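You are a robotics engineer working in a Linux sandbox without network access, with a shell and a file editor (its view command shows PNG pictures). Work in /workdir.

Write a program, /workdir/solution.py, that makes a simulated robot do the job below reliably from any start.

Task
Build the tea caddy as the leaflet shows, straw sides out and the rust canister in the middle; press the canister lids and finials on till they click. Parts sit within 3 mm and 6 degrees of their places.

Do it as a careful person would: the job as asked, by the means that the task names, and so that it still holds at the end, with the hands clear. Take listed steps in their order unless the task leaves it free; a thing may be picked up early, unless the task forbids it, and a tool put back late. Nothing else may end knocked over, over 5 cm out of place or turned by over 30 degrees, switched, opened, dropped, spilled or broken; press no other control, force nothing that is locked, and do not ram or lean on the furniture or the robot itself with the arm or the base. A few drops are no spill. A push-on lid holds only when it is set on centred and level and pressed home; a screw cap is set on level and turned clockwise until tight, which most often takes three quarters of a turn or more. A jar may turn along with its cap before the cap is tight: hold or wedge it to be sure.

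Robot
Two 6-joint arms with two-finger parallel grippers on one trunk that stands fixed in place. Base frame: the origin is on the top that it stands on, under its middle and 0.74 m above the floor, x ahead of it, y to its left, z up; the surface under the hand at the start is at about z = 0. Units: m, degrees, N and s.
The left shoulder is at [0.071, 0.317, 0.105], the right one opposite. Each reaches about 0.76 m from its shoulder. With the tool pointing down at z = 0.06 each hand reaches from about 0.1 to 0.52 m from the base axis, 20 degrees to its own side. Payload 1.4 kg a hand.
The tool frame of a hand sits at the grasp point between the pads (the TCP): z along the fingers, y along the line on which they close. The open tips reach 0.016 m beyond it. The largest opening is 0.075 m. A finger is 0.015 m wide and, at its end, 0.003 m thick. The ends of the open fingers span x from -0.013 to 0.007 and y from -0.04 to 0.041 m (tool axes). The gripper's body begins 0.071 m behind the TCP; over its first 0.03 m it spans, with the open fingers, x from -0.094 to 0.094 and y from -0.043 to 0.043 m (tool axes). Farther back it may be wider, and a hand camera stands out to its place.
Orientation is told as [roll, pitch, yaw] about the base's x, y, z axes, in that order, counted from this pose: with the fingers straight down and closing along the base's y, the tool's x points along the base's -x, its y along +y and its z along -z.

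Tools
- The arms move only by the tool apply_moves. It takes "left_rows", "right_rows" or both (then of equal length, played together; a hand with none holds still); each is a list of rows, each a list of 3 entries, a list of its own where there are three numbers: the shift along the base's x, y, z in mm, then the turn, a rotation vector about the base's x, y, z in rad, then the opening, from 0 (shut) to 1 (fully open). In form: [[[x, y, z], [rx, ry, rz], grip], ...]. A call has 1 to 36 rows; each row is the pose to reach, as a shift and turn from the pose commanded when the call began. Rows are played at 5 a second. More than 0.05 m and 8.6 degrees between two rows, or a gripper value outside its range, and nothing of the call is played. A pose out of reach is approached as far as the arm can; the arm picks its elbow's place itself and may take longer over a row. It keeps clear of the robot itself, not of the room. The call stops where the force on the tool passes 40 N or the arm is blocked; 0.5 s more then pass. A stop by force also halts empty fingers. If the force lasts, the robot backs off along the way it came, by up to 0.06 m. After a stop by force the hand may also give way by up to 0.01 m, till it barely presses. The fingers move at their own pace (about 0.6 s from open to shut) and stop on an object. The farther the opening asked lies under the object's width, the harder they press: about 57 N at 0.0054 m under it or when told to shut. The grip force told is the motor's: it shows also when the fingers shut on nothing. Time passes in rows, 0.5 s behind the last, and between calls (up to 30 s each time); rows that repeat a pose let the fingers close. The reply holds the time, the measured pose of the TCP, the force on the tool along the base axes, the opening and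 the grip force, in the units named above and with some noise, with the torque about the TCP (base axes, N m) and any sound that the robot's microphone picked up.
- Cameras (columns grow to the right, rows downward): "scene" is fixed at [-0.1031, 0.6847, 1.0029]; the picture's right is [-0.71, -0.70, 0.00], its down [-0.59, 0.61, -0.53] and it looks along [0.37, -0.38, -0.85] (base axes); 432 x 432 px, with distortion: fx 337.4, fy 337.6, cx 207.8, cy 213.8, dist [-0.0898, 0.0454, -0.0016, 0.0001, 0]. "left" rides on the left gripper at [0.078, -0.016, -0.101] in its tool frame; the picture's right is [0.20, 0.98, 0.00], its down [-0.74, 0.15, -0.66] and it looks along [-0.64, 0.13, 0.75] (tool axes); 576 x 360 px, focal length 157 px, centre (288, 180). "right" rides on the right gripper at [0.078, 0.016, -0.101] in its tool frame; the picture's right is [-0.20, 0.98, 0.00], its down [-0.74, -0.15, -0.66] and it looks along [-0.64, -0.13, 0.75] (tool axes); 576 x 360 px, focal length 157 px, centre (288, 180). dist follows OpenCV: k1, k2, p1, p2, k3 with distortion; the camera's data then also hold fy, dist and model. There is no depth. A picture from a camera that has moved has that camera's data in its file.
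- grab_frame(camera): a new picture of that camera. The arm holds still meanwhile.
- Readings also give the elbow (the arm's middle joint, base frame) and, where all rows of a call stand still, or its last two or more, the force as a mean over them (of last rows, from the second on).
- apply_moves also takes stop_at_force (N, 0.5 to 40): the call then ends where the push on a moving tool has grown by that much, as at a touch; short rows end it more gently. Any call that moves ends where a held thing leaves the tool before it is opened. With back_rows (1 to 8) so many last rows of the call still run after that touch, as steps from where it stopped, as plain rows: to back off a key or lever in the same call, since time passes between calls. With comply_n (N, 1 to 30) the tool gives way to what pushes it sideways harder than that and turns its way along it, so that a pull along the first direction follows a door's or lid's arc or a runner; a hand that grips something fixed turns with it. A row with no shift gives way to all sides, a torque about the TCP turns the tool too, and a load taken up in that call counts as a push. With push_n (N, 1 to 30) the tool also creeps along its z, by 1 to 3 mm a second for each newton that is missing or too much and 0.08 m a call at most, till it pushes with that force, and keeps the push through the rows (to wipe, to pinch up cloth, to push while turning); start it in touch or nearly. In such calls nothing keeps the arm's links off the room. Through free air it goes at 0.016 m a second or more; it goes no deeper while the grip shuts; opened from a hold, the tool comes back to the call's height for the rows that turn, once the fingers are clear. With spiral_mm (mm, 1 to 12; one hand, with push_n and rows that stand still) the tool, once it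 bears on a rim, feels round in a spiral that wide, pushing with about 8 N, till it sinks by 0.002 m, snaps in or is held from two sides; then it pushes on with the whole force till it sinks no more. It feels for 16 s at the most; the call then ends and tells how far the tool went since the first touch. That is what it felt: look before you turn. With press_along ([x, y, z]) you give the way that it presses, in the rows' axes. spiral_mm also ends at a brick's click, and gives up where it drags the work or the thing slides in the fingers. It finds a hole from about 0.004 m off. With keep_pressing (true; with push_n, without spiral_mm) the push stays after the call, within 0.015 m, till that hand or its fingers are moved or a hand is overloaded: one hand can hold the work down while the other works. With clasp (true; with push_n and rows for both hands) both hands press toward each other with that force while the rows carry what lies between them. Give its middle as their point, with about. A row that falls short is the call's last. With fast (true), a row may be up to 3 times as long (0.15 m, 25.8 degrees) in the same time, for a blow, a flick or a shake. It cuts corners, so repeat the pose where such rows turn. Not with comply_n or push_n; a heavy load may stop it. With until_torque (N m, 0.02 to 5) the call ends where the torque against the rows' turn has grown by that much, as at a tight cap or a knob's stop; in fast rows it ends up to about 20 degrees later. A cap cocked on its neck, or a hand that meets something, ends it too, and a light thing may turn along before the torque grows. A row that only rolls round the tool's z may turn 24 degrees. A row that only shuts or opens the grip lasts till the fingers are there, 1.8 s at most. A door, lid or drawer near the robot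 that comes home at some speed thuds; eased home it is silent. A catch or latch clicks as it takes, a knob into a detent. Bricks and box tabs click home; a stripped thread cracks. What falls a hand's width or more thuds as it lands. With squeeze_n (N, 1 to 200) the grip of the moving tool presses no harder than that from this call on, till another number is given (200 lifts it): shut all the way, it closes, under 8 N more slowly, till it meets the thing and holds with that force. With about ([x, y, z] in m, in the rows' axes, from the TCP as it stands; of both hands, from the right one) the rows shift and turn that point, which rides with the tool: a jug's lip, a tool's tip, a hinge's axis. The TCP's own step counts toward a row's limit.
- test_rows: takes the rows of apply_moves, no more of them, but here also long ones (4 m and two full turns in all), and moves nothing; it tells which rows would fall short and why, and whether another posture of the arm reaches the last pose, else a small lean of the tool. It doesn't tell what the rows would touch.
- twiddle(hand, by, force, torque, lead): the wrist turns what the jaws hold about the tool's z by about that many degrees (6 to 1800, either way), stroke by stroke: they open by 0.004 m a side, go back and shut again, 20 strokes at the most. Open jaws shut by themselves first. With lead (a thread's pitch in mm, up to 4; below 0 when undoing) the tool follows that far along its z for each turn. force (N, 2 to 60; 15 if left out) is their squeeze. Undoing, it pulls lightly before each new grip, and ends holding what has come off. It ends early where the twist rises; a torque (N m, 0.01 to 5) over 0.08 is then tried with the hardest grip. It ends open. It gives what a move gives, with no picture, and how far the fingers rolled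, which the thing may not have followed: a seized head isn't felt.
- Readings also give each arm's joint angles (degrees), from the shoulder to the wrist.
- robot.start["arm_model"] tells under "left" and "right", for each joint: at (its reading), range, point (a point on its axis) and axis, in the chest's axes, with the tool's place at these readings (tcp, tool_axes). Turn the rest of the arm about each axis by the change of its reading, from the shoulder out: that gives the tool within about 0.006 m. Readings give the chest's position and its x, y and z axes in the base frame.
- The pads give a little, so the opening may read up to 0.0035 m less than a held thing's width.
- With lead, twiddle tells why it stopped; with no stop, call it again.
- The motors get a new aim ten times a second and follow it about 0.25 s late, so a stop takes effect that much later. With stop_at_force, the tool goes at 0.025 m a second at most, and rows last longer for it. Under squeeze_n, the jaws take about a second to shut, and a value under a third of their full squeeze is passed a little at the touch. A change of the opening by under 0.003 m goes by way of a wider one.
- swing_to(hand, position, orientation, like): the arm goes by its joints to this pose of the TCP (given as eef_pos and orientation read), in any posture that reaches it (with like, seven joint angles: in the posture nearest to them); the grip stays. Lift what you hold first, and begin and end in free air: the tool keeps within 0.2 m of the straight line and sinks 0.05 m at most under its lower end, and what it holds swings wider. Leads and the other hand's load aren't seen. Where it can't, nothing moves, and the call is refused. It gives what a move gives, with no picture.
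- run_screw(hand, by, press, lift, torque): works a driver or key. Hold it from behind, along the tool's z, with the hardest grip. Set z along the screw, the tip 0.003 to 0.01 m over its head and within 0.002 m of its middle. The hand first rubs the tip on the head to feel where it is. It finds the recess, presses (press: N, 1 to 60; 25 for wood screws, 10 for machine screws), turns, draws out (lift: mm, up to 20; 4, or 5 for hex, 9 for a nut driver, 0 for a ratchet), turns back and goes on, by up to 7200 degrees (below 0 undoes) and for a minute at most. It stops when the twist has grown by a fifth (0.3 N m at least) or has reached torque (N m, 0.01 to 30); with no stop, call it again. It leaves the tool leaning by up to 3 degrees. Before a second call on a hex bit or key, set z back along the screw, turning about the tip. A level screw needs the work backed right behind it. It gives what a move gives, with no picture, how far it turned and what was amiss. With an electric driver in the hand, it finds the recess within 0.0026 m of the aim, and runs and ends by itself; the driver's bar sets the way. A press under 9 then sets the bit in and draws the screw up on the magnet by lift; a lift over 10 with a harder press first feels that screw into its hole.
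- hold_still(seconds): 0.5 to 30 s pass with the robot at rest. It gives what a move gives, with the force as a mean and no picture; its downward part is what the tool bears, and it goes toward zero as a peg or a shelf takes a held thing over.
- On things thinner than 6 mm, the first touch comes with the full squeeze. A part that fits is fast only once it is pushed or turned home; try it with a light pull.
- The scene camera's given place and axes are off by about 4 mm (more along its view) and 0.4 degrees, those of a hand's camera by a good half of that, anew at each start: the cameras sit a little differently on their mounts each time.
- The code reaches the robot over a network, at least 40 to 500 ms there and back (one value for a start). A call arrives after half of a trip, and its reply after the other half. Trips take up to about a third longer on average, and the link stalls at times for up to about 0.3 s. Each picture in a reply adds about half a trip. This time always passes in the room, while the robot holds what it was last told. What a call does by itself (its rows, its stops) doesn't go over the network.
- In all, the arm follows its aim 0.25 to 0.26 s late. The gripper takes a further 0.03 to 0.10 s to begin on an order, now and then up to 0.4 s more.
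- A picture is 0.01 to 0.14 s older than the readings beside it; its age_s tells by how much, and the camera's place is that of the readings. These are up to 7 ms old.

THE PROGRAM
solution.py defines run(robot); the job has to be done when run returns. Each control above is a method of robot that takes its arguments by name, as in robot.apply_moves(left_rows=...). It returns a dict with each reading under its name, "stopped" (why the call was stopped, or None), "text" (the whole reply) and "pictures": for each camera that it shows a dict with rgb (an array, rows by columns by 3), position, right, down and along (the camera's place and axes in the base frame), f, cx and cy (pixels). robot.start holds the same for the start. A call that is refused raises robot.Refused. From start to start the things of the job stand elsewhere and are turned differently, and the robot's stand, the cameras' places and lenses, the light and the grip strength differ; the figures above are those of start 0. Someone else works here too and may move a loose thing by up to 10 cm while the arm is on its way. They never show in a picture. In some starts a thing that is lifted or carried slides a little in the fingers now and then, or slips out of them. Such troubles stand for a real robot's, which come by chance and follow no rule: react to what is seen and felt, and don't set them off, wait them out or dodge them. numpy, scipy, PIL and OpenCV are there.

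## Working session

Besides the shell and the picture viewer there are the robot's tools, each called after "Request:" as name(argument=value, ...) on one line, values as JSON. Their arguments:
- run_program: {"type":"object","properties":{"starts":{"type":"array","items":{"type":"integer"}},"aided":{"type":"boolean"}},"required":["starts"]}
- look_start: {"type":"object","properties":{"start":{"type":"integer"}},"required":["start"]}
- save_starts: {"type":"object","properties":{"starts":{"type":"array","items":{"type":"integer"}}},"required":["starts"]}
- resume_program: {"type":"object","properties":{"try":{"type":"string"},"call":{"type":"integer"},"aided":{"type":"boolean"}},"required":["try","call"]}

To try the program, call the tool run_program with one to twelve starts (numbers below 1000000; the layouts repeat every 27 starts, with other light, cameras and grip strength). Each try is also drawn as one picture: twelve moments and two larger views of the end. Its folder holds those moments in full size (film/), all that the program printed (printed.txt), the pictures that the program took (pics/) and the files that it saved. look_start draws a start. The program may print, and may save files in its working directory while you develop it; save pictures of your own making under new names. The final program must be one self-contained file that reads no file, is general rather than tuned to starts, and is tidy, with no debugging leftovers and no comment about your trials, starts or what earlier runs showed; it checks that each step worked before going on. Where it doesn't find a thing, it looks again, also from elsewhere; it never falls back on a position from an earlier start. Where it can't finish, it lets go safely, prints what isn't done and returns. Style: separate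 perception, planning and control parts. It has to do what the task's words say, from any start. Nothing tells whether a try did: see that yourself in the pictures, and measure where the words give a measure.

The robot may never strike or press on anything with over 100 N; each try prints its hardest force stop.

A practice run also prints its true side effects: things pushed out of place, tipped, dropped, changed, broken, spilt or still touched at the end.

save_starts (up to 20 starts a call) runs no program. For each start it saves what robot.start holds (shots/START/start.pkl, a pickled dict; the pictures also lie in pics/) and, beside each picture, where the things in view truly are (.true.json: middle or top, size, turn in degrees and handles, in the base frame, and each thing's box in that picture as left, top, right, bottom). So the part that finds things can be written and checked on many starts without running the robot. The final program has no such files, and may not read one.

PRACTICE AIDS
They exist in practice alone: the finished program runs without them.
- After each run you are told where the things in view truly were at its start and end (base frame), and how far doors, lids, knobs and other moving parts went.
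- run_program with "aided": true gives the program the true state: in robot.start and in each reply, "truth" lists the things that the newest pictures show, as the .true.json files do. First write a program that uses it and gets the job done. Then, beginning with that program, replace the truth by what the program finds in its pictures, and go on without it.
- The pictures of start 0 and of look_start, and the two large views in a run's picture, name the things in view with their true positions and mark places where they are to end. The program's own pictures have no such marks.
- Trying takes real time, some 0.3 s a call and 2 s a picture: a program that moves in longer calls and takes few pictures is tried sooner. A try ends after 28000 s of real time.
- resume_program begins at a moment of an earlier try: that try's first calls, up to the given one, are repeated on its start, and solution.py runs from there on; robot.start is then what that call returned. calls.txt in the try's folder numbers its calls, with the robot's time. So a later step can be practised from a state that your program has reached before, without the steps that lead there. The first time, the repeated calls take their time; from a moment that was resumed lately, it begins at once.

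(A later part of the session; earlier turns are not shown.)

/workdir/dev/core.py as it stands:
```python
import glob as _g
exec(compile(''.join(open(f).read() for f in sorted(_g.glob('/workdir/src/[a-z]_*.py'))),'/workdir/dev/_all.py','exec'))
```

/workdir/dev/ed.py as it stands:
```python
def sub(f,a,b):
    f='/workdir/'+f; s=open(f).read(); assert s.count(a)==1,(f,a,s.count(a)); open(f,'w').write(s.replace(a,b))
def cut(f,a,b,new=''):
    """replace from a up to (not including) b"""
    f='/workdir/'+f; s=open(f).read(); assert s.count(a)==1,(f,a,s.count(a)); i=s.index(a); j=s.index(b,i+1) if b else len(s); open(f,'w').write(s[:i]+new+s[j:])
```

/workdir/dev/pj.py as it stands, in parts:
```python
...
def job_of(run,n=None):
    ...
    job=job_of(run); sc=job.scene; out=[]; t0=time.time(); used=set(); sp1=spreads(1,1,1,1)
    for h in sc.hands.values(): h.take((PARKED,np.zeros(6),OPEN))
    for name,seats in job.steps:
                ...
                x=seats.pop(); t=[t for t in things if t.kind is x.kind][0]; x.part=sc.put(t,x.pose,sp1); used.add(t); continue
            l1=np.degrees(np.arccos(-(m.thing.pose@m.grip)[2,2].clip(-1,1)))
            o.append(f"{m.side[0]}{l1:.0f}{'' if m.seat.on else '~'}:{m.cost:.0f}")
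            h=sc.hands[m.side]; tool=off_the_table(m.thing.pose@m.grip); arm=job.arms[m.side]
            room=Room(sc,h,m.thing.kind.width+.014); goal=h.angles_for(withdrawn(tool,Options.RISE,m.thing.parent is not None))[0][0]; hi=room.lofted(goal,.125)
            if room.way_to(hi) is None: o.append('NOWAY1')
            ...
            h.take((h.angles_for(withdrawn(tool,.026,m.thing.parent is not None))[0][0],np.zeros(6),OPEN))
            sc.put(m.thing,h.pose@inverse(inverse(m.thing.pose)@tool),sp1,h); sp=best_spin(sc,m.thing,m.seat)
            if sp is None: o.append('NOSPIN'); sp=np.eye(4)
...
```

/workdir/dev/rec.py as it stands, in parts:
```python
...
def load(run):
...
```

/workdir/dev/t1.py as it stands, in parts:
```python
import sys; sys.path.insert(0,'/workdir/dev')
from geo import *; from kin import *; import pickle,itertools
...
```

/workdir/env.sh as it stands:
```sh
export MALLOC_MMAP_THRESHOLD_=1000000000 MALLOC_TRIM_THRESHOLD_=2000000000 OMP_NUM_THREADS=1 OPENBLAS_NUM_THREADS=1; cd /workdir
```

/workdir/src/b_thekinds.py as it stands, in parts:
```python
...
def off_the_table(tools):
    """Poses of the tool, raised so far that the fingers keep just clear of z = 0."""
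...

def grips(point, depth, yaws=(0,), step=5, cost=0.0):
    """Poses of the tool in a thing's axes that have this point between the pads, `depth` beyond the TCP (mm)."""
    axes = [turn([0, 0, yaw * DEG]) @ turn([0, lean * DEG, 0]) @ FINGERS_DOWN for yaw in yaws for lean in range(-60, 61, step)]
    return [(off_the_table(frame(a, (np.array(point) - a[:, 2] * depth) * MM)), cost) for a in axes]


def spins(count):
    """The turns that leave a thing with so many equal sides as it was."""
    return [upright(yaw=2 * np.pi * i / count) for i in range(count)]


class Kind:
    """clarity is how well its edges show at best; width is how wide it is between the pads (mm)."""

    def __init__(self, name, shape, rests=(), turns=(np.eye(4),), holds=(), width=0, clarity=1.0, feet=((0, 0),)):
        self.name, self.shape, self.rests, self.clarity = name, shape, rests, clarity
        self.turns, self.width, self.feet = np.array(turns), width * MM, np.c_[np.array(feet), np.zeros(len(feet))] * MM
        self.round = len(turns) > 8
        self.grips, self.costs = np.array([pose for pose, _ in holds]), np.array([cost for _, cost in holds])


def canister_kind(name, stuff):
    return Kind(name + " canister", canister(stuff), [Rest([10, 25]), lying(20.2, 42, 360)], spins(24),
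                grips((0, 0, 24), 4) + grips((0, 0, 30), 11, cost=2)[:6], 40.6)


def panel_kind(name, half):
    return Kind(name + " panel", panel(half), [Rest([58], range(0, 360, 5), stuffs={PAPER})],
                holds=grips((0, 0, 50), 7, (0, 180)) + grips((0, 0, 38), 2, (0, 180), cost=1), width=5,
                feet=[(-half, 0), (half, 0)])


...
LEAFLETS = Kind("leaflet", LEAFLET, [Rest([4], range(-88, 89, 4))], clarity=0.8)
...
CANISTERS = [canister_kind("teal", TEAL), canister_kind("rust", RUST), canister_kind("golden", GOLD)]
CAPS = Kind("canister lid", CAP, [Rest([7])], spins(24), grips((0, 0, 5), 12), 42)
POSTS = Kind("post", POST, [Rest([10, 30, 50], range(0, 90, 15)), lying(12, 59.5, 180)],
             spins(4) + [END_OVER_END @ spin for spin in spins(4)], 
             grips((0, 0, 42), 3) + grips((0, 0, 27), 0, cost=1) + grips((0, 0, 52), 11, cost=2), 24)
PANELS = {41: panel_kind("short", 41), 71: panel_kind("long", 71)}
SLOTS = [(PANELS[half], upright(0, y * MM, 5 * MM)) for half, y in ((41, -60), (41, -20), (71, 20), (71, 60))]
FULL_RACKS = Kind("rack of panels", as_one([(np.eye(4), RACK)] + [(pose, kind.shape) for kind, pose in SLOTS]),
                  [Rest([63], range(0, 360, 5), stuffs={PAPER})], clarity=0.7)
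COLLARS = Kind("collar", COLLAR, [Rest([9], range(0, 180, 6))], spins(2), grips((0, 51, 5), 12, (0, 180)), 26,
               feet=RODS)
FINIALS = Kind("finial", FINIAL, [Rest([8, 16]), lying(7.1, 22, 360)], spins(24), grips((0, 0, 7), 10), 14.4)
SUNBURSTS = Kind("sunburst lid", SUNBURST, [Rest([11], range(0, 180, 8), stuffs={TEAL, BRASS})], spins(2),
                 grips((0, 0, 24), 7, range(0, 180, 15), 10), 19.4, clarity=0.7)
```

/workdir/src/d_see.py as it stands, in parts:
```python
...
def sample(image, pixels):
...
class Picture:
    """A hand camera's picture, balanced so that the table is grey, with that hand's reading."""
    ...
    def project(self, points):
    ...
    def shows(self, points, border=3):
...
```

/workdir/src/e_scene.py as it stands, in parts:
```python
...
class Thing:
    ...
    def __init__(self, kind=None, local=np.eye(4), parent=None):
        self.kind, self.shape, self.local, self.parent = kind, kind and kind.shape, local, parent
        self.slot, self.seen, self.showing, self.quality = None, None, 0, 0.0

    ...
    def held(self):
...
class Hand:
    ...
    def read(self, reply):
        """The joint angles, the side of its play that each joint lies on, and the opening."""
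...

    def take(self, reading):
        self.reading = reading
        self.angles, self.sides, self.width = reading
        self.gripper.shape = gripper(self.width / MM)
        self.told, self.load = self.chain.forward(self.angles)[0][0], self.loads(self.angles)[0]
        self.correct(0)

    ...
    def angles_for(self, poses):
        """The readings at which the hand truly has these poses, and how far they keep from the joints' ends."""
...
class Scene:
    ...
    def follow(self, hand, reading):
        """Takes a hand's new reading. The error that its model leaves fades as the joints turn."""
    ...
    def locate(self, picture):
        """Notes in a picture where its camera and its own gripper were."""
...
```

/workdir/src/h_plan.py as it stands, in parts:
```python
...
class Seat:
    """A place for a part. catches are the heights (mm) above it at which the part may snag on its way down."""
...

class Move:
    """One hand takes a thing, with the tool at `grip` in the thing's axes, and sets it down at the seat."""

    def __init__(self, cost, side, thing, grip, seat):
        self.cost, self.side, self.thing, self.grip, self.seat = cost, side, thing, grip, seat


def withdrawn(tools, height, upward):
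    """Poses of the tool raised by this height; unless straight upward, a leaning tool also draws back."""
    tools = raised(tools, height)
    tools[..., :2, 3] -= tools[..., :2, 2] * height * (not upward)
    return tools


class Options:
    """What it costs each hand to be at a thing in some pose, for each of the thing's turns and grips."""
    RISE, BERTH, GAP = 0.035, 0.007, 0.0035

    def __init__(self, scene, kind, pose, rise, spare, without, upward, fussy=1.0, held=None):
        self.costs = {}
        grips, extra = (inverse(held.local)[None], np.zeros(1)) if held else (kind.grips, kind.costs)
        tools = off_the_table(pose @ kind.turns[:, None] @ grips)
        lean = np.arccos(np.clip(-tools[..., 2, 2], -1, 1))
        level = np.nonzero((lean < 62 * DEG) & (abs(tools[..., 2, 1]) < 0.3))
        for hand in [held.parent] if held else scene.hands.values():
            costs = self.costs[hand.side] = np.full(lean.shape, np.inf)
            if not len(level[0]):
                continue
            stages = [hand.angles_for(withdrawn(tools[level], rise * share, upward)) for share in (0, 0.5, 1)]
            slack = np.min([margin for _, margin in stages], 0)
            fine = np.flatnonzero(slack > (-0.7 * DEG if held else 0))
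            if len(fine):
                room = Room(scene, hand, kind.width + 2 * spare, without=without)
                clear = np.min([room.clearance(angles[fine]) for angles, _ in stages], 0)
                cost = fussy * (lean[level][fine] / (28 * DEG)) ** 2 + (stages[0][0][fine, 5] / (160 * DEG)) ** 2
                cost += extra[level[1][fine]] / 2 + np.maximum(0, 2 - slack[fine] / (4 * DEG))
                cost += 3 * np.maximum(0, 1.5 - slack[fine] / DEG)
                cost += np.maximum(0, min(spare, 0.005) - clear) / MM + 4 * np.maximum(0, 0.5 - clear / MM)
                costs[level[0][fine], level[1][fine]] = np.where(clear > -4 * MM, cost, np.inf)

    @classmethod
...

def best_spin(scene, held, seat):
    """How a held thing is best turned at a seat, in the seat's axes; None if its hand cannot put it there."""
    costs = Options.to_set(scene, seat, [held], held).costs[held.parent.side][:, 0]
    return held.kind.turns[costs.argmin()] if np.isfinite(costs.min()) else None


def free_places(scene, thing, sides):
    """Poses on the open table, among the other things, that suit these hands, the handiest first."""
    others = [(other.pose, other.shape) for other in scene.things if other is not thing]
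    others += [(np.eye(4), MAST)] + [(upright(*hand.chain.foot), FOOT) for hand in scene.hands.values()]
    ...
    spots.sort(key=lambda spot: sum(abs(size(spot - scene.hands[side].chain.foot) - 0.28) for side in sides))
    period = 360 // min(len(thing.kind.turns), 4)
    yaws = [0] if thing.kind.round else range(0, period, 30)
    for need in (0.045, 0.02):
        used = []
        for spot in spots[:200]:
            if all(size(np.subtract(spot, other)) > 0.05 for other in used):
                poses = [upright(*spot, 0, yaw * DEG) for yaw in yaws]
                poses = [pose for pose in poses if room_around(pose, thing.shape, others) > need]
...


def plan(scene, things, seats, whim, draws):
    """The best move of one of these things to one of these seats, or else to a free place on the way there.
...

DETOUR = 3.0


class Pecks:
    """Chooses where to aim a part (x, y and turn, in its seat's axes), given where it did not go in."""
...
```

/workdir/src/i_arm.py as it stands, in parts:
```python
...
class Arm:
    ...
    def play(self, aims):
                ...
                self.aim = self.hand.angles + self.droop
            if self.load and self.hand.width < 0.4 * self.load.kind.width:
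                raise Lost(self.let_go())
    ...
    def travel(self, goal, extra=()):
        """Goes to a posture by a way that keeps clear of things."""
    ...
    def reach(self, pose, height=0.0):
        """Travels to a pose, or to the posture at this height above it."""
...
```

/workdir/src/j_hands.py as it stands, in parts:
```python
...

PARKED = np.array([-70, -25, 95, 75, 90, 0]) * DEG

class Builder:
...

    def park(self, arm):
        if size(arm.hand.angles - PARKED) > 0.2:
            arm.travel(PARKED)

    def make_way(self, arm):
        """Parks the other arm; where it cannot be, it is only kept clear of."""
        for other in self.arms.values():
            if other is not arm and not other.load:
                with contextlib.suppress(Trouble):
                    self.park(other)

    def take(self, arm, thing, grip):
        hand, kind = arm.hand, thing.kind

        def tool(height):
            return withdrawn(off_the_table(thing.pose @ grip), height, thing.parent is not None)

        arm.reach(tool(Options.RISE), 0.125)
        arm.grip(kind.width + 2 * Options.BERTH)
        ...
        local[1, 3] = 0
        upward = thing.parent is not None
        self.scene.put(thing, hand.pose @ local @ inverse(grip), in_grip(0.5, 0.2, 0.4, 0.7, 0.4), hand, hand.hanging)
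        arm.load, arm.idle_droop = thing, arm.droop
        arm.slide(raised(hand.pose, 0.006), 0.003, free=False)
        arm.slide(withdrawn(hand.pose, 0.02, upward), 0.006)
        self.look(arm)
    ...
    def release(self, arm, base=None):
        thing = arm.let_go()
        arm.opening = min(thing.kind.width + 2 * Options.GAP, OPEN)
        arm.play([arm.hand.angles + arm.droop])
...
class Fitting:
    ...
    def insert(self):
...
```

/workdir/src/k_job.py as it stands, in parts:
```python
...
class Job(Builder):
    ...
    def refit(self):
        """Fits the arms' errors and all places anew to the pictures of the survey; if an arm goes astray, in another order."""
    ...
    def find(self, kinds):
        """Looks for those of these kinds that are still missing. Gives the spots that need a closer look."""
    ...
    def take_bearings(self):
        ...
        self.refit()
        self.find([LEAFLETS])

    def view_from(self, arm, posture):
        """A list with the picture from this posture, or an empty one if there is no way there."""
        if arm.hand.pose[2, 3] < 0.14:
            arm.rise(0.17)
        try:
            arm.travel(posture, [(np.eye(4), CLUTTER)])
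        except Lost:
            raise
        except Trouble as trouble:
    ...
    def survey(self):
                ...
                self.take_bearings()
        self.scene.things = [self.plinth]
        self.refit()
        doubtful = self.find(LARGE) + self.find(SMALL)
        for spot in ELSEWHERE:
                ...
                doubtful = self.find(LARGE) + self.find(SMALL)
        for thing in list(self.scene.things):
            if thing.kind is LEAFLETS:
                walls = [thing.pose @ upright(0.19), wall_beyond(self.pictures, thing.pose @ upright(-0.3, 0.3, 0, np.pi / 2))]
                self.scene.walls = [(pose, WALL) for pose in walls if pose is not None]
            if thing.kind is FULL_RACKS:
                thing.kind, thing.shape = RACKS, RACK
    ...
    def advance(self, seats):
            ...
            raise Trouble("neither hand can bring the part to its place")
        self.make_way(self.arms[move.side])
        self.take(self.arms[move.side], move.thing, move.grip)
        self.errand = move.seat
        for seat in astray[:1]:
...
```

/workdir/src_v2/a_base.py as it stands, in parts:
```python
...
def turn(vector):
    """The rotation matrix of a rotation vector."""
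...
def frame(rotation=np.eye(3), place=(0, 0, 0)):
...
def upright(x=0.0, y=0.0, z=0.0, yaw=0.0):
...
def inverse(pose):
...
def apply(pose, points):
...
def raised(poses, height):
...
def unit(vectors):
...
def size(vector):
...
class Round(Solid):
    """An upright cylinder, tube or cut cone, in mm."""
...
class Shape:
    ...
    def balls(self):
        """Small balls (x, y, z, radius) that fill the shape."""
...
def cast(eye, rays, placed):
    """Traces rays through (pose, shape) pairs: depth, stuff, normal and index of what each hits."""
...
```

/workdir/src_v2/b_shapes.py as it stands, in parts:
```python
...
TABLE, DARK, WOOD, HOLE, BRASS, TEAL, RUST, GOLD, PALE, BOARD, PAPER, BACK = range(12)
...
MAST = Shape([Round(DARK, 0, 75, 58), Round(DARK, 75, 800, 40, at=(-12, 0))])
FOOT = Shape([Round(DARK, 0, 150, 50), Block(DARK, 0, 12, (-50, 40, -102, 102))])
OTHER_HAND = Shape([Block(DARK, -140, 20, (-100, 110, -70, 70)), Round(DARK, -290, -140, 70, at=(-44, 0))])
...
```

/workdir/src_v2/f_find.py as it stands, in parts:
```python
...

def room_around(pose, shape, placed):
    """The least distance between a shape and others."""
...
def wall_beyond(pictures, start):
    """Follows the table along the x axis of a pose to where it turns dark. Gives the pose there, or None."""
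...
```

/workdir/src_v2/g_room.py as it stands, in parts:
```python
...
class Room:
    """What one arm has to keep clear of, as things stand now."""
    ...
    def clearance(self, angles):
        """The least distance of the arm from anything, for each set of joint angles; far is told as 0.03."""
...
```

View /workdir/v/a.png

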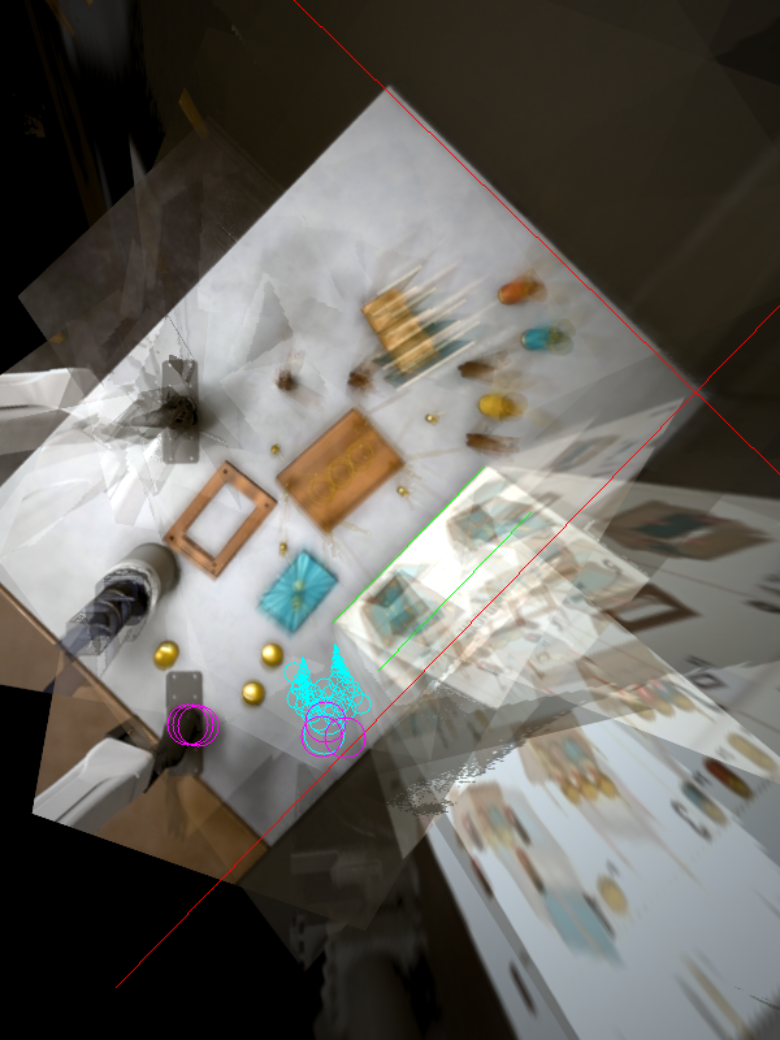

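```bash
. /workdir/env.sh; cd /workdir/dev; cat > /tmp/e2.py <<'E'
import sys; sys.path.insert(0,'/workdir/dev')
from ed import *
K='src/b_thekinds.py'
cut(K,'def grips(point','def spins(','''def grips(width, point, depth, yaws=(0,), leans=range(-60, 61, 5), cost=0.0):
    """Ways to hold a thing where it is so wide, with this point between the pads, `depth` beyond the TCP (mm).

    Each is the tool's pose in the thing's axes, the width and a cost. The fingers stay above the thing's foot,
    except where they come square from the side, as to a thing that lies.
    """
    found = []
    for yaw, lean in itertools.product(yaws, leans):
        axes = turn([0, 0, yaw * DEG]) @ turn([0, lean * DEG, 0]) @ FINGERS_DOWN
        meant = frame(axes, (np.array(point) - axes[:, 2] * depth) * MM)
        pose = meant if lean in SQUARE_ON else off_the_table(meant)
        found += [(pose, width * MM, cost)] if pose[2, 3] < meant[2, 3] + 5 * MM else []
    return found


SQUARE_ON = (-90, -75, 75, 90)


''')
cut(K,'class Kind:','def canister_kind','''class Kind:
    """turns leave it as it was; clarity is how well its edges show at best; feet are the points that must find their places."""

    def __init__(self, name, shape, rests=(), turns=(np.eye(4),), holds=(), clarity=1.0, feet=((0, 0),)):
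        self.name, self.shape, self.rests, self.clarity = name, shape, rests, clarity
        self.turns, self.round, self.feet = np.array(turns), len(turns) > 8, np.c_[np.array(feet), np.zeros(len(feet))] * MM
        self.grips, self.widths, self.costs = (np.array([hold[i] for hold in holds]) for i in range(3))


''')
sub(K,'''grips((0, 0, 24), 4) + grips((0, 0, 30), 11, cost=2)[:6], 40.6)''','''grips(40.6, (0, 0, 24), 4) + grips(40.6, (0, 0, 30), 11, leans=range(-60, -30, 5), cost=1.5)
                + grips(40.6, (0, 0, 21), 8, leans=SQUARE_ON, cost=1))''')
sub(K,'''holds=grips((0, 0, 50), 7, (0, 180)) + grips((0, 0, 38), 2, (0, 180), cost=1), width=5,''','''holds=grips(5, (0, 0, 50), 7, (0, 180)) + grips(5, (0, 0, 38), 2, (0, 180), cost=0.5),''')
sub(K,'''grips((0, 0, 5), 12), 42)''','''grips(42, (0, 0, 5), 12))''')
sub(K,'''for spin in spins(4)], 
             grips((0, 0, 42), 3) + grips((0, 0, 27), 0, cost=1) + grips((0, 0, 52), 11, cost=2), 24)''','''for spin in spins(4)],
             grips(24, (0, 0, 42), 3) + grips(24, (0, 0, 27), 0, cost=0.5) + grips(24, (0, 0, 52), 11, cost=1.5)
             + grips(24, (0, 0, 30), 10, leans=SQUARE_ON, cost=1) + grips(33, (0, 0, 47), 6, [45], range(-60, 0, 5), cost=4))''')
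sub(K,'''grips((0, 51, 5), 12, (0, 180)), 26,
               feet=RODS)''','''grips(26, (0, 51, 5), 12, (0, 180)), feet=RODS)''')
sub(K,'''spins(24), grips((0, 0, 7), 10), 14.4)''','''spins(24),
               grips(14.4, (0, 0, 7), 10) + grips(14.4, (0, 0, 6), 12, leans=SQUARE_ON, cost=1))''')
sub(K,'''grips((0, 0, 24), 7, range(0, 180, 15), 10), 19.4, clarity''','''grips(19.4, (0, 0, 24), 7, range(0, 180, 15), range(-60, 61, 10)), clarity''')
P='src/h_plan.py'
cut(P,'class Move:','def best_spin','''class Move:
    """One hand takes a thing where it is so wide, with the tool at `grip` in its axes, and sets it down at the seat."""

    def __init__(self, cost, side, thing, grip, width, seat):
        self.cost, self.side, self.thing, self.grip, self.width, self.seat = cost, side, thing, grip, width, seat


def withdrawn(tools, height, pose):
    """Poses of the tool raised by this height; from a thing that stands on the table, a leaning tool also draws back."""
    tools = raised(tools, height)
    tools[..., :2, 3] -= tools[..., :2, 2] * height * (pose is not None and pose[2, 3] < 0.003)
    return tools


class Options:
    """What it costs each hand to be at a thing in some pose, for each of the thing's turns and grips."""
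    RISE, BERTH, GAP = 0.035, 0.007, 0.0035

    def __init__(self, scene, kind, pose, way_out, spare, without, fussy=1.0, held=None):
        grips, widths, extra = (kind.grips, kind.widths, kind.costs) if not held \\
            else (inverse(held.local)[None], np.array([held.width]), np.zeros(1))
        meant = pose @ kind.turns[:, None] @ grips
        tools, lean = off_the_table(meant), np.arccos(np.clip(-meant[..., 2, 2], -1, 1))
        fit = (lean < 62 * DEG) & (abs(tools[..., 2, 1]) < 0.3) & (tools[..., 2, 3] < meant[..., 2, 3] + 6 * MM)
        self.costs = {}
        for hand in [held.parent] if held else scene.hands.values():
            costs = self.costs[hand.side] = np.full(lean.shape, np.inf)
            for width in np.unique(widths[fit.any(0)]):
                chosen, room = fit & (widths == width), Room(scene, hand, width + 2 * spare, without=without)
                costs[chosen] = self.strain(room, [way_out(tools[chosen], share) for share in (0, 0.5, 1)], spare, bool(held))
            costs += fussy * ((lean / (28 * DEG)) ** 2 + extra / 2)

    @staticmethod
    def strain(room, stages, spare, forced):
        """The cost of being near the joints' ends and near things, at the worst of these stages of the tool."""
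        stages = [room.hand.angles_for(tools) for tools in stages]
        slack = np.min([margin for _, margin in stages], 0) / DEG
        clear, fine = np.full(len(slack), -np.inf), slack > (-0.7 if forced else 0)
        if fine.any():
            clear[fine] = np.min([room.clearance(angles[fine]) for angles, _ in stages], 0) / MM
        cost = (stages[0][0][:, 5] / (160 * DEG)) ** 2 + np.maximum(0, 2 - slack / 4) + 3 * np.maximum(0, 1.5 - slack)
        cost += np.maximum(0, min(spare / MM, 5) - clear) + 4 * np.maximum(0, 0.5 - clear)
        return np.where(clear > -4, cost, np.inf)

    @classmethod
    def to_take(cls, scene, thing, pose, without=()):
        return cls(scene, thing.kind, pose, lambda tools, share: withdrawn(tools, share * cls.RISE, pose),
                   cls.BERTH, [thing, *without])

    @classmethod
    def to_set(cls, scene, seat, without=(), held=None):
        return cls(scene, seat.kind, seat.pose, lambda tools, share: raised(tools, share * max(seat.hover, cls.RISE)),
                   cls.GAP, without, 3.5 if seat.on else 1.0, held)

    @property
    def handiest(self):
        return min(self.costs, key=lambda side: self.costs[side].min())

    @property
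    def least(self):
        return self.costs[self.handiest].min()


def best_move(thing, taking, seat, setting):
    moves, kind = [], thing.kind
    for side, first in taking.costs.items():
        total = first.min(0) + setting.costs[side].min(0)
        grip = total.argmin()
        moves.append(Move(total[grip], side, thing, kind.turns[first[:, grip].argmin()] @ kind.grips[grip], kind.widths[grip], seat))
    return min(moves, key=cost_of)


def cost_of(move):
    return move.cost


''')
sub(P,'''def withdrawn(tools, height, pose):
    """Poses of the tool raised by this height; from a thing that stands on the table, a leaning tool also draws back."""
    tools = raised(tools, height)
    tools[..., :2, 3] -= tools[..., :2, 2] * height * (pose is not None and pose[2, 3] < 0.003)
''','''def withdrawn(tools, height, pose):
    """Poses of the tool raised by this height; from a thing whose pose is on the table, a leaning tool also draws back."""
    tools = raised(tools, height)
    tools[..., :2, 3] -= tools[..., :2, 2] * height * (pose[2, 3] < 0.003)
''')
cut(P,'''    period = 360 //''','''    for need in''','''    turned = [upright(yaw=yaw * DEG) for yaw in range(0, 360, 30)]
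    ways = turned[:1 if thing.kind.round else 12 // min(len(thing.kind.turns), 4)]
    if abs(thing.pose[2, 2]) < 0.5 and len(thing.kind.rests) > 1:
        ways = ways + [way @ thing.kind.rests[1].pose for way in turned]
''')
sub(P,'''[upright(*spot, 0, yaw * DEG) for yaw in yaws]''','''[upright(*spot) @ way for way in ways]''')
cut(P,'def plan(scene','class Pecks','''def relay(scene, thing, taking, seat, setting):
    """The best move of a thing to a free place, costed together with its way on from there to the seat."""
    best = Move(np.inf, None, thing, None, 0, None)
    for pose in itertools.islice(free_places(scene, thing, [taking.handiest, setting.handiest]), 40):
        stop, there = Seat(thing.kind, pose, []), Options.to_take(scene, thing, pose)
        first, onward = best_move(thing, taking, stop, there), best_move(thing, there, seat, setting).cost
        if abs(pose[2, 2]) < 0.5:
            onward = min(onward, 2 * there.least + 2 * DETOUR + setting.least)
        first.cost += DETOUR + onward
        best = min(best, first, key=cost_of)
        if best.cost < taking.least + DETOUR + setting.least + 1.5:
            break
    return best


def unblocking(scene, thing, setting):
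    """The best move that takes a loose part out of the way to a thing, costed together with what is then left to do."""
    def distance(other):
        return size(other.pose[:2, 3] - thing.pose[:2, 3])

    loose = [other for other in scene.things if other is not thing and not other.parent and len(other.kind.grips) and distance(other) < 0.25]
    least = Options.to_take(scene, thing, thing.pose, loose).least
    for other in sorted(loose, key=distance, reverse=True):
        rest = [one for one in loose if one is not other]
        loose = rest if Options.to_take(scene, thing, thing.pose, rest).least < least + 3 else loose
    best = Move(np.inf, None, thing, None, 0, None)
    for other in loose if np.isfinite(least) else ():
        taking = Options.to_take(scene, other, other.pose)
        for pose in itertools.islice(free_places(scene, other, [taking.handiest]), 10):
            move = best_move(other, taking, Seat(other.kind, pose, []), Options.to_take(scene, other, pose))
            move.cost += (1 + len(loose)) * DETOUR + least + setting.least
            best = min(best, move, key=cost_of)
    return best


def plan(scene, things, seats, whim, draws):
    """The best move of one of these things to one of these seats, or else a move that makes that easier.

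    A whim above 0 shakes the costs, so that a move that has failed is not made again in just the same way.
    """
    takings = {thing: Options.to_take(scene, thing, thing.pose) for thing in things}
    for options in takings.values():
        for costs in options.costs.values():
            costs += whim * (draws.random() + draws.random(costs.shape[1]) + draws.random((len(costs), 1)))
    settings = {seat: Options.to_set(scene, seat, [seat.part]) for seat in seats}
    pairs = [(thing, takings[thing], seat, settings[seat]) for thing in things for seat in seats if thing.kind is seat.kind]
    best = min([Move(np.inf, None, None, None, 0, None)] + [best_move(*pair) for pair in pairs], key=cost_of)
    for thing, taking, seat, setting in sorted(pairs, key=lambda pair: pair[1].least + pair[3].least):
        if taking.least + DETOUR + setting.least + 1 < best.cost:
            best = min(best, relay(scene, thing, taking, seat, setting), key=cost_of)
        if taking.least > 4 * DETOUR and 4 * DETOUR + setting.least < best.cost:
            best = min(best, unblocking(scene, thing, setting), key=cost_of)
    return best if np.isfinite(best.cost) else None


DETOUR = 3.0


''')
s=open('/workdir/'+P).read().replace('Move(np.inf, None, thing, None, 0, None)','NO_MOVE').replace('Move(np.inf, None, None, None, 0, None)','NO_MOVE')
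s=s.replace('''def withdrawn(''','''NO_MOVE = Move(np.inf, None, None, None, 0, None)
DETOUR = 3.0


def withdrawn(''').replace('''DETOUR = 3.0


class Pecks''','class Pecks'); open('/workdir/'+P,'w').write(s)
sub('src/e_scene.py','''self.showing, self.quality = None, None, 0, 0.0''','''self.showing, self.quality, self.width = None, None, 0, 0.0, 0.0''')
sub('src/i_arm.py','0.4 * self.load.kind.width','0.4 * self.load.width')
H='src/j_hands.py'
cut(H,'    def take(self, arm, thing, grip):','        arm.reach(tool(Options.RISE), 0.125)','''    def take(self, move):
        arm, thing, grip, width = self.arms[move.side], move.thing, move.grip, move.width
        hand, stood = arm.hand, thing.pose

        def tool(height):
            return withdrawn(off_the_table(thing.pose @ grip), height, stood)

        self.make_way(arm)
''')
s=open('/workdir/'+H).read()
s=s.replace('thing.kind.width + 2 * Options.GAP','thing.width + 2 * Options.GAP').replace('kind.width','width').replace('''        upward = thing.parent is not None
''','').replace('withdrawn(hand.pose, 0.02, upward)','withdrawn(hand.pose, 0.02, stood)').replace('arm.load, arm.idle_droop = thing, arm.droop','arm.load, arm.idle_droop, thing.width = thing, arm.droop, width')
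open('/workdir/'+H,'w').write(s)
sub(H,'PARKED = np.array([-70, -25, 95, 75, 90, 0]) * DEG','PARKED = [np.array([swing, -25, 95, 75, 90, 0]) * DEG for swing in (-70, -40, -10, 10)]')
cut(H,'    def park(self, arm):','    def take(self','''    def park(self, arm):
        """Draws an arm in and swings it aside, as far as the room allows."""
        for posture in PARKED:
            if size(arm.hand.angles - posture) < 0.2:
                return
            if arm.room().clearance(posture)[0] > Room.MARGIN:
                with contextlib.suppress(Trouble):
                    return arm.travel(posture)

    def make_way(self, arm):
        for other in self.arms.values():
            if other is not arm and not other.load:
                self.park(other)

''')
J='src/k_job.py'
sub(J,'''        self.make_way(self.arms[move.side])
        self.take(self.arms[move.side], move.thing, move.grip)
''','''        self.take(move)
''')
sub(J,'''        self.find([LEAFLETS])
''','''        self.find([LEAFLETS])
        self.find_walls()

    def find_walls(self):
        """One wall is taken to stand right behind the leaflet's prop; the one beside it is looked for."""
        for thing in self.scene.things:
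            if thing.kind is LEAFLETS:
                walls = [thing.pose @ upright(0.19), wall_beyond(self.pictures, thing.pose @ upright(-0.3, 0.3, 0, np.pi / 2))]
                self.scene.walls = [(pose, WALL) for pose in walls if pose is not None]
''')
cut(J,'''        for thing in list(self.scene.things):
''','''            if thing.kind is FULL_RACKS''','''        self.find_walls()
        for thing in list(self.scene.things):
''')
sub(J,'''        self.scene.things = [self.plinth]
        self.refit()
''','''        self.scene.things = [self.plinth]
        self.refit()
''')
s=open('/workdir/dev/pj.py').read().replace('(PARKED,','(PARKED[0],').replace('m.thing.kind.width','m.width').replace('m.thing.parent is not None','m.thing.pose').replace('sp=best_spin(','m.thing.width=m.width; sp=best_spin(').replace("""{'' if m.seat.on else '~'}""","""{'' if m.seat.on else '~' if m.thing in things else '!'}{'d'*bool(m.width==.033)}{'_'*bool(abs(m.seat.pose[2,2])<.5)}""")
open('/workdir/dev/pj.py','w').write(s)
E
python /tmp/e2.py; python pj.py 018_start18 018_start20  > /tmp/o1 2>&1 & python pj.py 018_start23 017_start5 > /tmp/o2 2>&1; wait; cat /tmp/o1 /tmp/o2
```

```text
018_start18 23 49 nisters l25!:12 l50~:12 l0:0 l50~:9 l0:0 l30:5|er lids l5:0 l5:1 l25:4|posts l5:0 l5:0 l5:0 l25:4|panels l10:1 l10:2 l5:3 l10~:6 l5:2|collar l0:0|finials l5:2 l5:2 l5:2 l10:4|rst lid l10:1
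018_start20 23 38 nisters l40~:7 l0:0 l0:0 l0:0|er lids l0:0 r20:2 r0~:3 l0:0|posts l5:0 l5:0 l5:0 l30~:7 l5:1|panels l0:1 l5:1 l0:2 l5:5|collar l0:0|finials l0:2 l5:2 l5:2 l10:3|rst lid l10:2
018_start23 23 50 nisters l0:0 l35~:6 l0:0 l0:0|er lids l10:1 l25:4 r35~:6 l0:0|posts l5:0 l5:0 l15:2 l60~d:21 l10:1|panels l5:0 l5:1 l10:3 l5:3|collar l0:0|finials l5:2 l5:2 l5:2 r15~:6 l10:3|rst lid l20:2
017_start5 23 48 nisters l0:0 l0:0 l0:0|er lids r0~:3 l0:0 r15~:4 l0:0 r15~:4 l0:0|posts l5:0 l25:4 l30:5 FAIL[inf|2]|panels l0:0 l0:2 l0~:4 l0:0 l0~:7 l0:3|collar l0:0|finials l5:2 l5:2 l5:2 l20:4|rst lid l10:2
```

```bash
. /workdir/env.sh; cd /workdir/dev; cat > why.py <<'E'
from dv import *
import tr
from pj import job_of
def why(sc,kind,pose,out,spare,without,side,top=8):
    hand=sc.hands[side]; meant=pose@kind.turns[:,None]@kind.grips; tools=off_the_table(meant); lean=np.arccos(np.clip(-tools[...,2,2],-1,1)); level=np.nonzero((lean<62*DEG)&(abs(tools[...,2,1])<.3)&(tools[...,2,3]<meant[...,2,3]+.006))
    st=[hand.angles_for(out(tools[level],s)) for s in (0,.5,1)]; slack=np.min([m for _,m in st],0); room=Room(sc,hand,kind.widths[0]+2*spare,without=without)
    clear=np.min([room.clearance(a) for a,_ in st],0); sc_=np.minimum(slack/DEG,clear/MM); P=room.placed; names=[t.kind.name for t in sc.things if t not in without]+['mast']+['wall']*len(sc.walls)+['foot']*2
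    for i in np.argsort(-sc_)[:top]:
        c=[]
        for p in [None]+P: room.placed=[p] if p else []; c.append(min(room.clearance(a[i:i+1])[0] for a,_ in st))
        print('turn',level[0][i],'grip',level[1][i],'lean %.0f slack %.1f clear %.1f'%(lean[level][i]/DEG,slack[i]/DEG,clear[i]/MM),(st[0][0][i]/DEG).round(),(st[2][0][i]/DEG).round(),(['table']+names)[np.argmin(c)])
def why_take(sc,t,side='left',top=6): why(sc,t.kind,t.pose,lambda T,s:withdrawn(T,s*.035,t.pose),Options.BERTH,[t],side,top)
def why_set(sc,seat,side='left',top=6): why(sc,seat.kind,seat.pose,lambda T,s:raised(T,s*max(.035,seat.hover)),Options.GAP,[],side,top)
E
python - <<'E'
from why import *
sc=job_of('017_start5').scene; t=min(sc.things,key=lambda t:abs(t.pose[2,2])); why_take(sc,t,top=10)
sc=job_of('018_start23').scene; t=min(sc.things,key=lambda t:size(t.pose[:2,3]-(.66,.48))); sc.things=[x for x in sc.things if x is t or x.kind not in CANISTERS+[POSTS]]; why_take(sc,t,top=5)
E
grep -h -A12 '"grooved post"' ../shots/5/pics/000_scene.true.json | tr -d ' \n' | cut -c1-900; python -c "
import cv2,numpy as np
cv2.imwrite('/workdir/v/a.png',np.hstack([cv2.resize(cv2.imread('/workdir/shots/5/pics/000_scene.png'),None,fx=5/3,fy=5/3),cv2.resize(cv2.imread('/workdir/shots/5/pics/000_left.png'),None,fx=2,fy=2)]))"
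```

```text
turn 0 grip 74 lean 15 slack 17.3 clear -12.7 [-51.0   1.0 132.0  62.0  94.0 -13.0] [-50.0  -2.0 127.0  71.0  94.0 -13.0] short panel
turn 0 grip 73 lean 0 slack 24.2 clear -13.5 [-53.0 -15.0 141.0  55.0  91.0 -17.0] [-53.0 -18.0 135.0  64.0  91.0 -17.0] foot
turn 6 grip 76 lean 0 slack 24.1 clear -13.9 [-53.0 -15.0 141.0  55.0  91.0 -17.0] [-53.0 -18.0 135.0  64.0  91.0 -17.0] foot
turn 0 grip 50 lean 40 slack 2.2 clear -19.5 [-47.0  31.0 111.0  79.0  97.0  -8.0] [-47.0  26.0 108.0  86.0  97.0  -8.0] short panel
turn 0 grip 1 lean 35 slack 7.4 clear -19.7 [-48.0  24.0 118.0  73.0  96.0  -9.0] [-48.0  19.0 115.0  81.0  96.0  -9.0] short panel
turn 0 grip 0 lean 30 slack 10.1 clear -19.8 [-48.0  19.0 121.0  70.0  96.0 -10.0] [-48.0  15.0 117.0  78.0  96.0 -10.0] short panel
turn 0 grip 25 lean 30 slack 11.0 clear -19.8 [-49.0  16.0 125.0  69.0  96.0 -11.0] [-49.0  12.0 122.0  77.0  96.0 -11.0] short panel
turn 0 grip 51 lean 45 slack -0.8 clear -20.0 [-47.0  35.0 108.0  82.0  97.0  -7.0] [-47.0  31.0 106.0  89.0  97.0  -7.0] short panel
turn 6 grip 70 lean 40 slack 12.9 clear -20.9 [-97.0 -67.0 161.0  61.0  58.0 -53.0] [-96.0 -64.0 153.0  67.0  58.0 -53.0] foot
turn 0 grip 26 lean 35 slack 8.6 clear -22.3 [-49.0  21.0 123.0  71.0  97.0 -10.0] [-49.0  16.0 119.0  79.0  97.0 -10.0] short panel
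turn 3 grip 77 lean 60 slack 11.6 clear 3.4 [-27.0  61.0  44.0  34.0  42.0 -39.0] [-29.0  56.0  44.0  40.0  40.0 -42.0] leaflet
turn 3 grip 78 lean 55 slack -6.5 clear -3.5 [-26.0  68.0  26.0  49.0  46.0 -42.0] [-28.0  64.0  26.0  55.0  45.0 -44.0] leaflet
turn 0 grip 48 lean 60 slack 51.2 clear -22.7 [-18.0  41.0  83.0  -5.0  85.0  -1.0] [-18.0  32.0  90.0  -2.0  85.0  -1.0] leaflet
turn 0 grip 49 lean 55 slack 43.2 clear -26.3 [-18.0  43.0  75.0   6.0  86.0  -1.0] [-18.0  34.0  81.0   8.0  86.0  -2.0] leaflet
turn 0 grip 50 lean 50 slack 33.5 clear -27.5 [-17.0  46.0  66.0  17.0  86.0  -2.0] [-18.0  38.0  71.0  19.0  86.0  -2.0] leaflet
{"time_s":0.0,"things":[{"name":"caddyplinth","centre":[0.252,0.211,0.048],"size":[0.2,0.14,0.096],"yaw":-11.0,"tilt":0,"foot_top_z":[0.0,0.096],"box":[134,213,204,269]},{"name":"tealteacanister","centre":[0.422,0.485,0.021],"size":[0.041,0.041,0.042],"yaw":-99.0,"tilt":0,"foot_top_z":[0.0,0.043],"box":[147,192,158,205]},{"name":"rustteacanister","centre":[0.329,0.62,0.021],"size":[0.041,0.041,0.042],"yaw":-10.0,"tilt":0,"foot_top_z":[0.0,0.043],"box":[107,188,119,202]},{"name":"goldenteacanister","centre":[0.482,0.417,0.021],"size":[0.041,0.041,0.042],"yaw":8.0,"tilt":0,"foot_top_z":[0.0,0.043],"box":[171,192,181,206]},{"name":"groovedpost","centre":[0.473,0.659,0.03],"size":[0.024,0.024,0.06],"yaw":111.0,"tilt":0,"foot_top_z":[0.0,0.06],"box":[130,169,140,185]},{"name":"groovedpost","centre":[0.474,0.243,0.03],"size":[0.024,0.024,0.06],"yaw":161.0,"tilt":0,"foot_top_z":[0.0,0.06],"box"
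```

View /workdir/v/a.png

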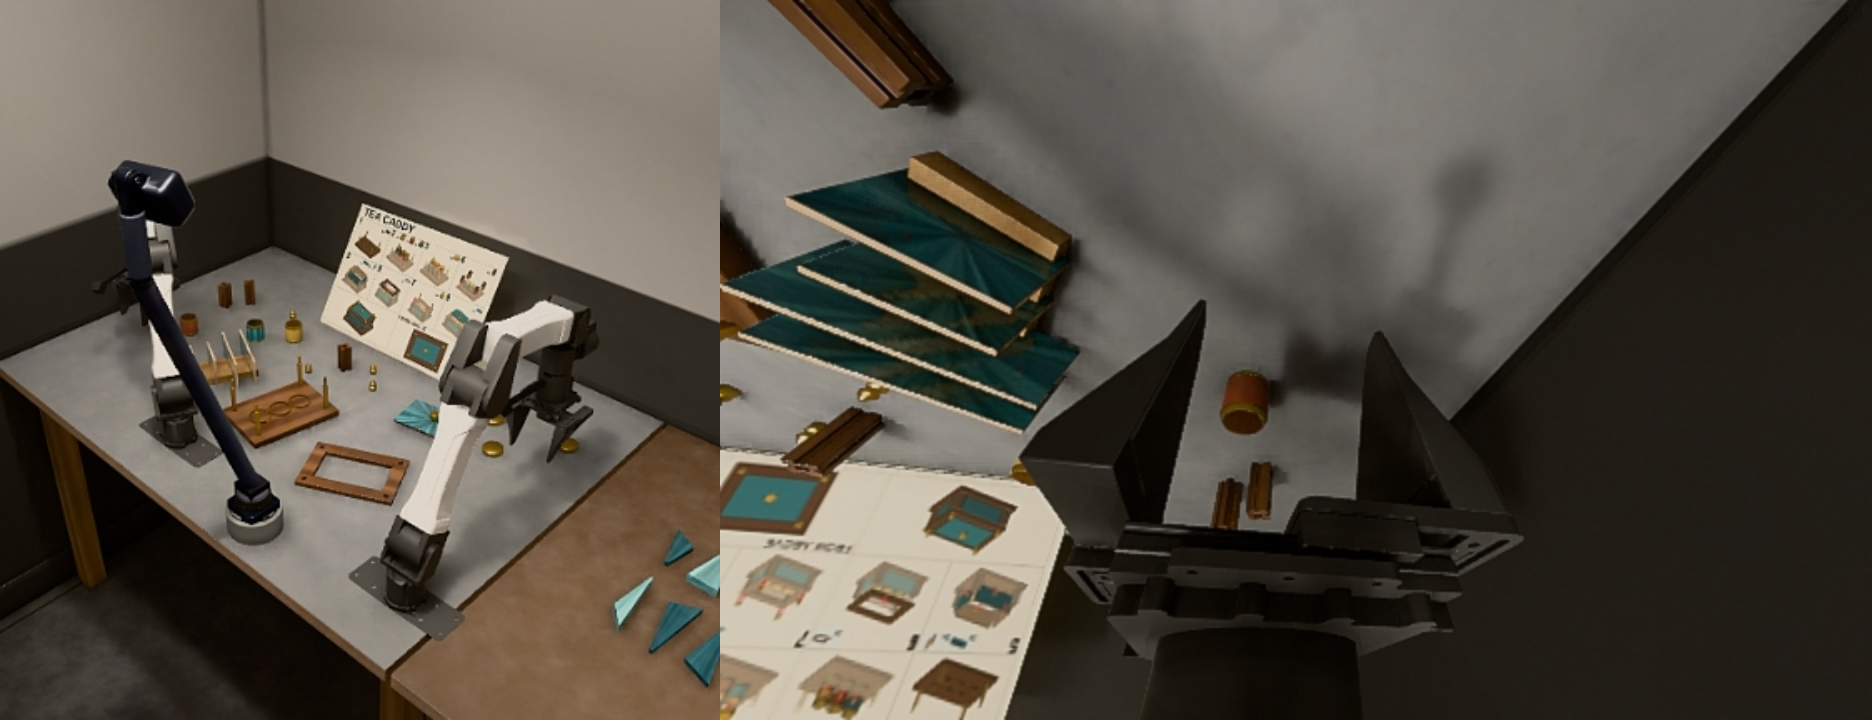

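```bash
. /workdir/env.sh; cd /workdir/dev; python - <<'E'
from ed import *
K='src/b_thekinds.py'
sub(K,'SQUARE_ON = (-90, -75, 75, 90)','SQUARE_ON = [*range(-90, -60, 5), *range(65, 95, 5)]')
sub(K,'''             + grips(24, (0, 0, 30), 10, leans=SQUARE_ON, cost=1) + grips(33''','''             + grips(24, (0, 0, 30), 10, leans=SQUARE_ON, cost=1) + grips(24, (0, 0, 47), 12, leans=SQUARE_ON, cost=2)
             + grips(33''')
E
python - <<'E'
from why import *
sc=job_of('017_start5').scene; t=min(sc.things,key=lambda t:abs(t.pose[2,2])); why_take(sc,t,top=4)
E
python pj.py 017_start5
```

```text
turn 0 grip 85 lean 0 slack 24.9 clear -2.0 [-52.0 -11.0 138.0  54.0  91.0 -15.0] [-52.0 -14.0 131.0  63.0  91.0 -15.0] short panel
turn 0 grip 74 lean 5 slack 22.0 clear -4.8 [-52.0 -10.0 138.0  57.0  92.0 -15.0] [-52.0 -13.0 132.0  66.0  92.0 -15.0] foot
turn 0 grip 86 lean 5 slack 22.3 clear -5.5 [-51.0  -6.0 134.0  57.0  92.0 -14.0] [-51.0  -9.0 128.0  66.0  92.0 -14.0] short panel
turn 0 grip 87 lean 10 slack 19.6 clear -8.9 [-50.0  -1.0 131.0  60.0  93.0 -13.0] [-50.0  -4.0 126.0  68.0  93.0 -13.0] short panel
017_start5 23 194 nisters l0:0 l0:0 l0:0|er lids r0~:3 l0:0 r15~:4 l0:0 r15~:4 l0:0|posts l5:0 l25:4 l30:5 l0~_:31 l0~_:13 l0~_:13 l0~_:13 l0~_:13 l0~_:13 l0~_:13 l0~_:13 l0~_:13 l0~_:13 FAIL[1|2]|panels l0:0 l0:2 l0~:4 l0:0 l0~:7 l0:3|collar l0:0|finials l5:2 l5:2 l5:2 l20:4|rst lid l10:2
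```

```bash
. /workdir/env.sh; cd /workdir/dev; python - <<'E'
from ed import *
cut('src/h_plan.py','def relay(','def unblocking','''def relay(scene, thing, taking, seat, setting):
    """The best move of a thing to a free place, costed together with its way on from there to the seat.

    A thing that lies may be laid down again, to be stood up from there.
    """
    best, standing = NO_MOVE, None
    for pose in itertools.islice(free_places(scene, thing, [taking.handiest, setting.handiest]), 40):
        stop, there = Seat(thing.kind, pose, []), Options.to_take(scene, thing, pose)
        first, onward = best_move(thing, taking, stop, there), best_move(thing, there, seat, setting).cost
        if pose[2, 2] > 0.5 and (not standing or onward < standing[0]):
            standing = onward, stop, there
        elif pose[2, 2] < 0.5 and standing:
            onward = min(onward, best_move(thing, there, *standing[1:]).cost + DETOUR + standing[0])
        first.cost += DETOUR + onward
        best = min(best, first, key=cost_of)
        if best.cost < taking.least + DETOUR + setting.least + 1.5:
            break
    return best


''')
sub('src/b_shapes.py','Round(DARK, 0, 150, 50)','Round(DARK, 0, 150, 44)')
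E
python pj.py 017_start5 & python pj.py 017_start2; wait; grep -h -i "robot itself\|self" ../runs/*/log.txt | sort | uniq -c | sort -rn | head -3 | cut -c1-300
```

```text
017_start2 23 34 nisters l0:0 l15:1 l30:5|er lids l20:2 r0~:3 l0:0 r0~:3 l0:0|posts l10:1 l10:1 l10:1 l10:9|panels l5:1 l5:2 l5:2 l5:3|collar l5:0|finials l5:2 l5:2 l10:3 l15:3|rst lid l20:2
017_start5 23 77 nisters l0:0 l0:0 l0:0|er lids r0~:3 l0:0 r15~:4 l0:0 r15~:4 l0:0|posts l5:0 l25:4 l30:5 l0~_:38 r45~:11 l0:2|panels l0:0 l0:2 l0~:4 l0:0 l0~:7 l0:3|collar l0:0|finials l5:2 l5:2 l5:2 l20:4|rst lid l10:2
```

```bash
. /workdir/env.sh; cd /workdir/dev; python - <<'E'
from ed import *
sub('src/f_find.py','def room_around(','''def tint_seen(pictures, things, thing, stuff):
    """The usual hue of the pixels in which a thing should show this stuff; grey if there are hardly any."""
    points, found = apply(thing.pose, thing.shape.balls[:, :3]), []
    for picture in pictures:
        eye, spots = picture.camera[:3, 3], apply(inverse(picture.camera), points)
        _, stuffs, _, owner = cast(eye, unit(points - eye), [(other.pose, other.shape) for other in things] + picture.own)
        chosen = picture.shows(spots) & (stuffs == stuff) & (owner == things.index(thing))
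        found += list(sample(picture.tint, picture.project(spots))[chosen, :2])
    return np.median(found, axis=0) if len(found) > 10 else np.zeros(2)


def room_around(''')
E
cat >> pj.py <<'E'
def pictures_of(run,job,n=40):
    from rec import load
    sc=job.scene; C=load(run); P=[]; last={}
    for nm,kw,rep in C[:n]:
        if nm=='apply_moves': last['left' if 'left_rows' in kw else 'right']=rep
        if nm=='grab_frame':
            h=sc.hands[kw['camera']]; sc.follow(h,h.read(last[h.side])); p=Picture(rep['pictures'][h.side],h); sc.locate(p); P.append(p)
    return P
E
cat > /tmp/r.py <<'E'
import sys; sys.path.insert(0,'/workdir/dev')
from rp import *
from pj import job_of,pictures_of
np.set_printoptions(precision=2,floatmode='fixed')
for run in sys.argv[1:]:
    if run<'018':
        class J: scene=pickle.load(open(f'/tmp/sc_{run}.pkl','rb'))
        job=J
    else: job=job_of(run)
    P=pictures_of(run,job,27); T=job.scene.things
    print(run,*[(k.name[0],tint_seen(P,T,t,k.shape.hull[0].stuff)) for k in CANISTERS for t in T if t.kind is k],'|',*[(tint_seen(P,T,t,TEAL)[0].round(2).item(),tint_seen(P,T,t,BACK)[0].round(2).item()) for t in T if t.kind in PANELS.values()])
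E
python /tmp/r.py 018_start18 018_start20 018_start23 018_start12 017_start8 008_start0 008_start5 008_start9 013_start1 013_start3 | sed 's/array//g; s/, dtype=float32//g; s/\(\.[0-9][0-9]\)[0-9]*/\1/g'
```

```text
018_start18 ('t', ([-0.45,  0.34])) ('r', ([ 0.63, -0.13])) ('g', ([0.54, 0.26])) | (0.33, 0.56) (0.37, 0.56) (-0.01, 0.5) (0.15, 0.49)
018_start20 ('t', ([-0.49,  0.39])) ('r', ([ 0.64, -0.19])) ('g', ([0.57, 0.25])) | (-0.20, 0.56) (0.28, 0.58) (-0.05, 0.52) (-0.07, 0.0)
018_start23 ('t', ([-0.49,  0.38])) ('r', ([ 0.65, -0.13])) ('g', ([0.58, 0.28])) | (0.12, 0.62) (0.31, 0.61) (0.20, 0.52) (0.18, 0.0)
018_start12 ('t', ([-0.44,  0.36])) ('r', ([ 0.64, -0.16])) ('g', ([0.56, 0.26])) | (0.15, 0.54) (0.25, 0.40) (0.05, 0.34) (-0.01, 0.0)
017_start8 ('t', ([-0.46,  0.35])) ('r', ([ 0.65, -0.18])) ('g', ([0.54, 0.24])) | (0.10, 0.51) (0.25, 0.0) (0.09, 0.0) (-0.05, 0.0)
008_start0 ('t', ([-0.44,  0.37])) ('r', ([ 0.64, -0.15])) ('g', ([0.56, 0.26])) | (0.12, 0.62) (0.20, 0.60) (0.05, 0.54) (0.10, 0.0)
008_start5 ('t', ([-0.42,  0.35])) ('r', ([ 0.63, -0.14])) ('g', ([0.52, 0.23])) | (-0.11, 0.58) (0.40, 0.57) (-0.12, 0.55) (0.10, 0.43)
008_start9 ('t', ([-0.46,  0.35])) ('r', ([ 0.65, -0.17])) ('g', ([0.56, 0.25])) | (-0.20, 0.56) (0.18, 0.61) (0.21, 0.51) (0.20, 0.36)
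013_start1 ('t', ([-0.47,  0.38])) ('r', ([ 0.62, -0.18])) ('g', ([0.56, 0.25])) | (0.17, 0.56) (0.25, 0.0) (0.02, 0.0) (0.02, 0.0)
013_start3 ('t', ([-0.40,  0.33])) ('r', ([ 0.64, -0.16])) ('g', ([0.56, 0.24])) | (0.18, 0.57) (0.21, 0.0) (0.14, 0.0) (0.07, 0.0)
```

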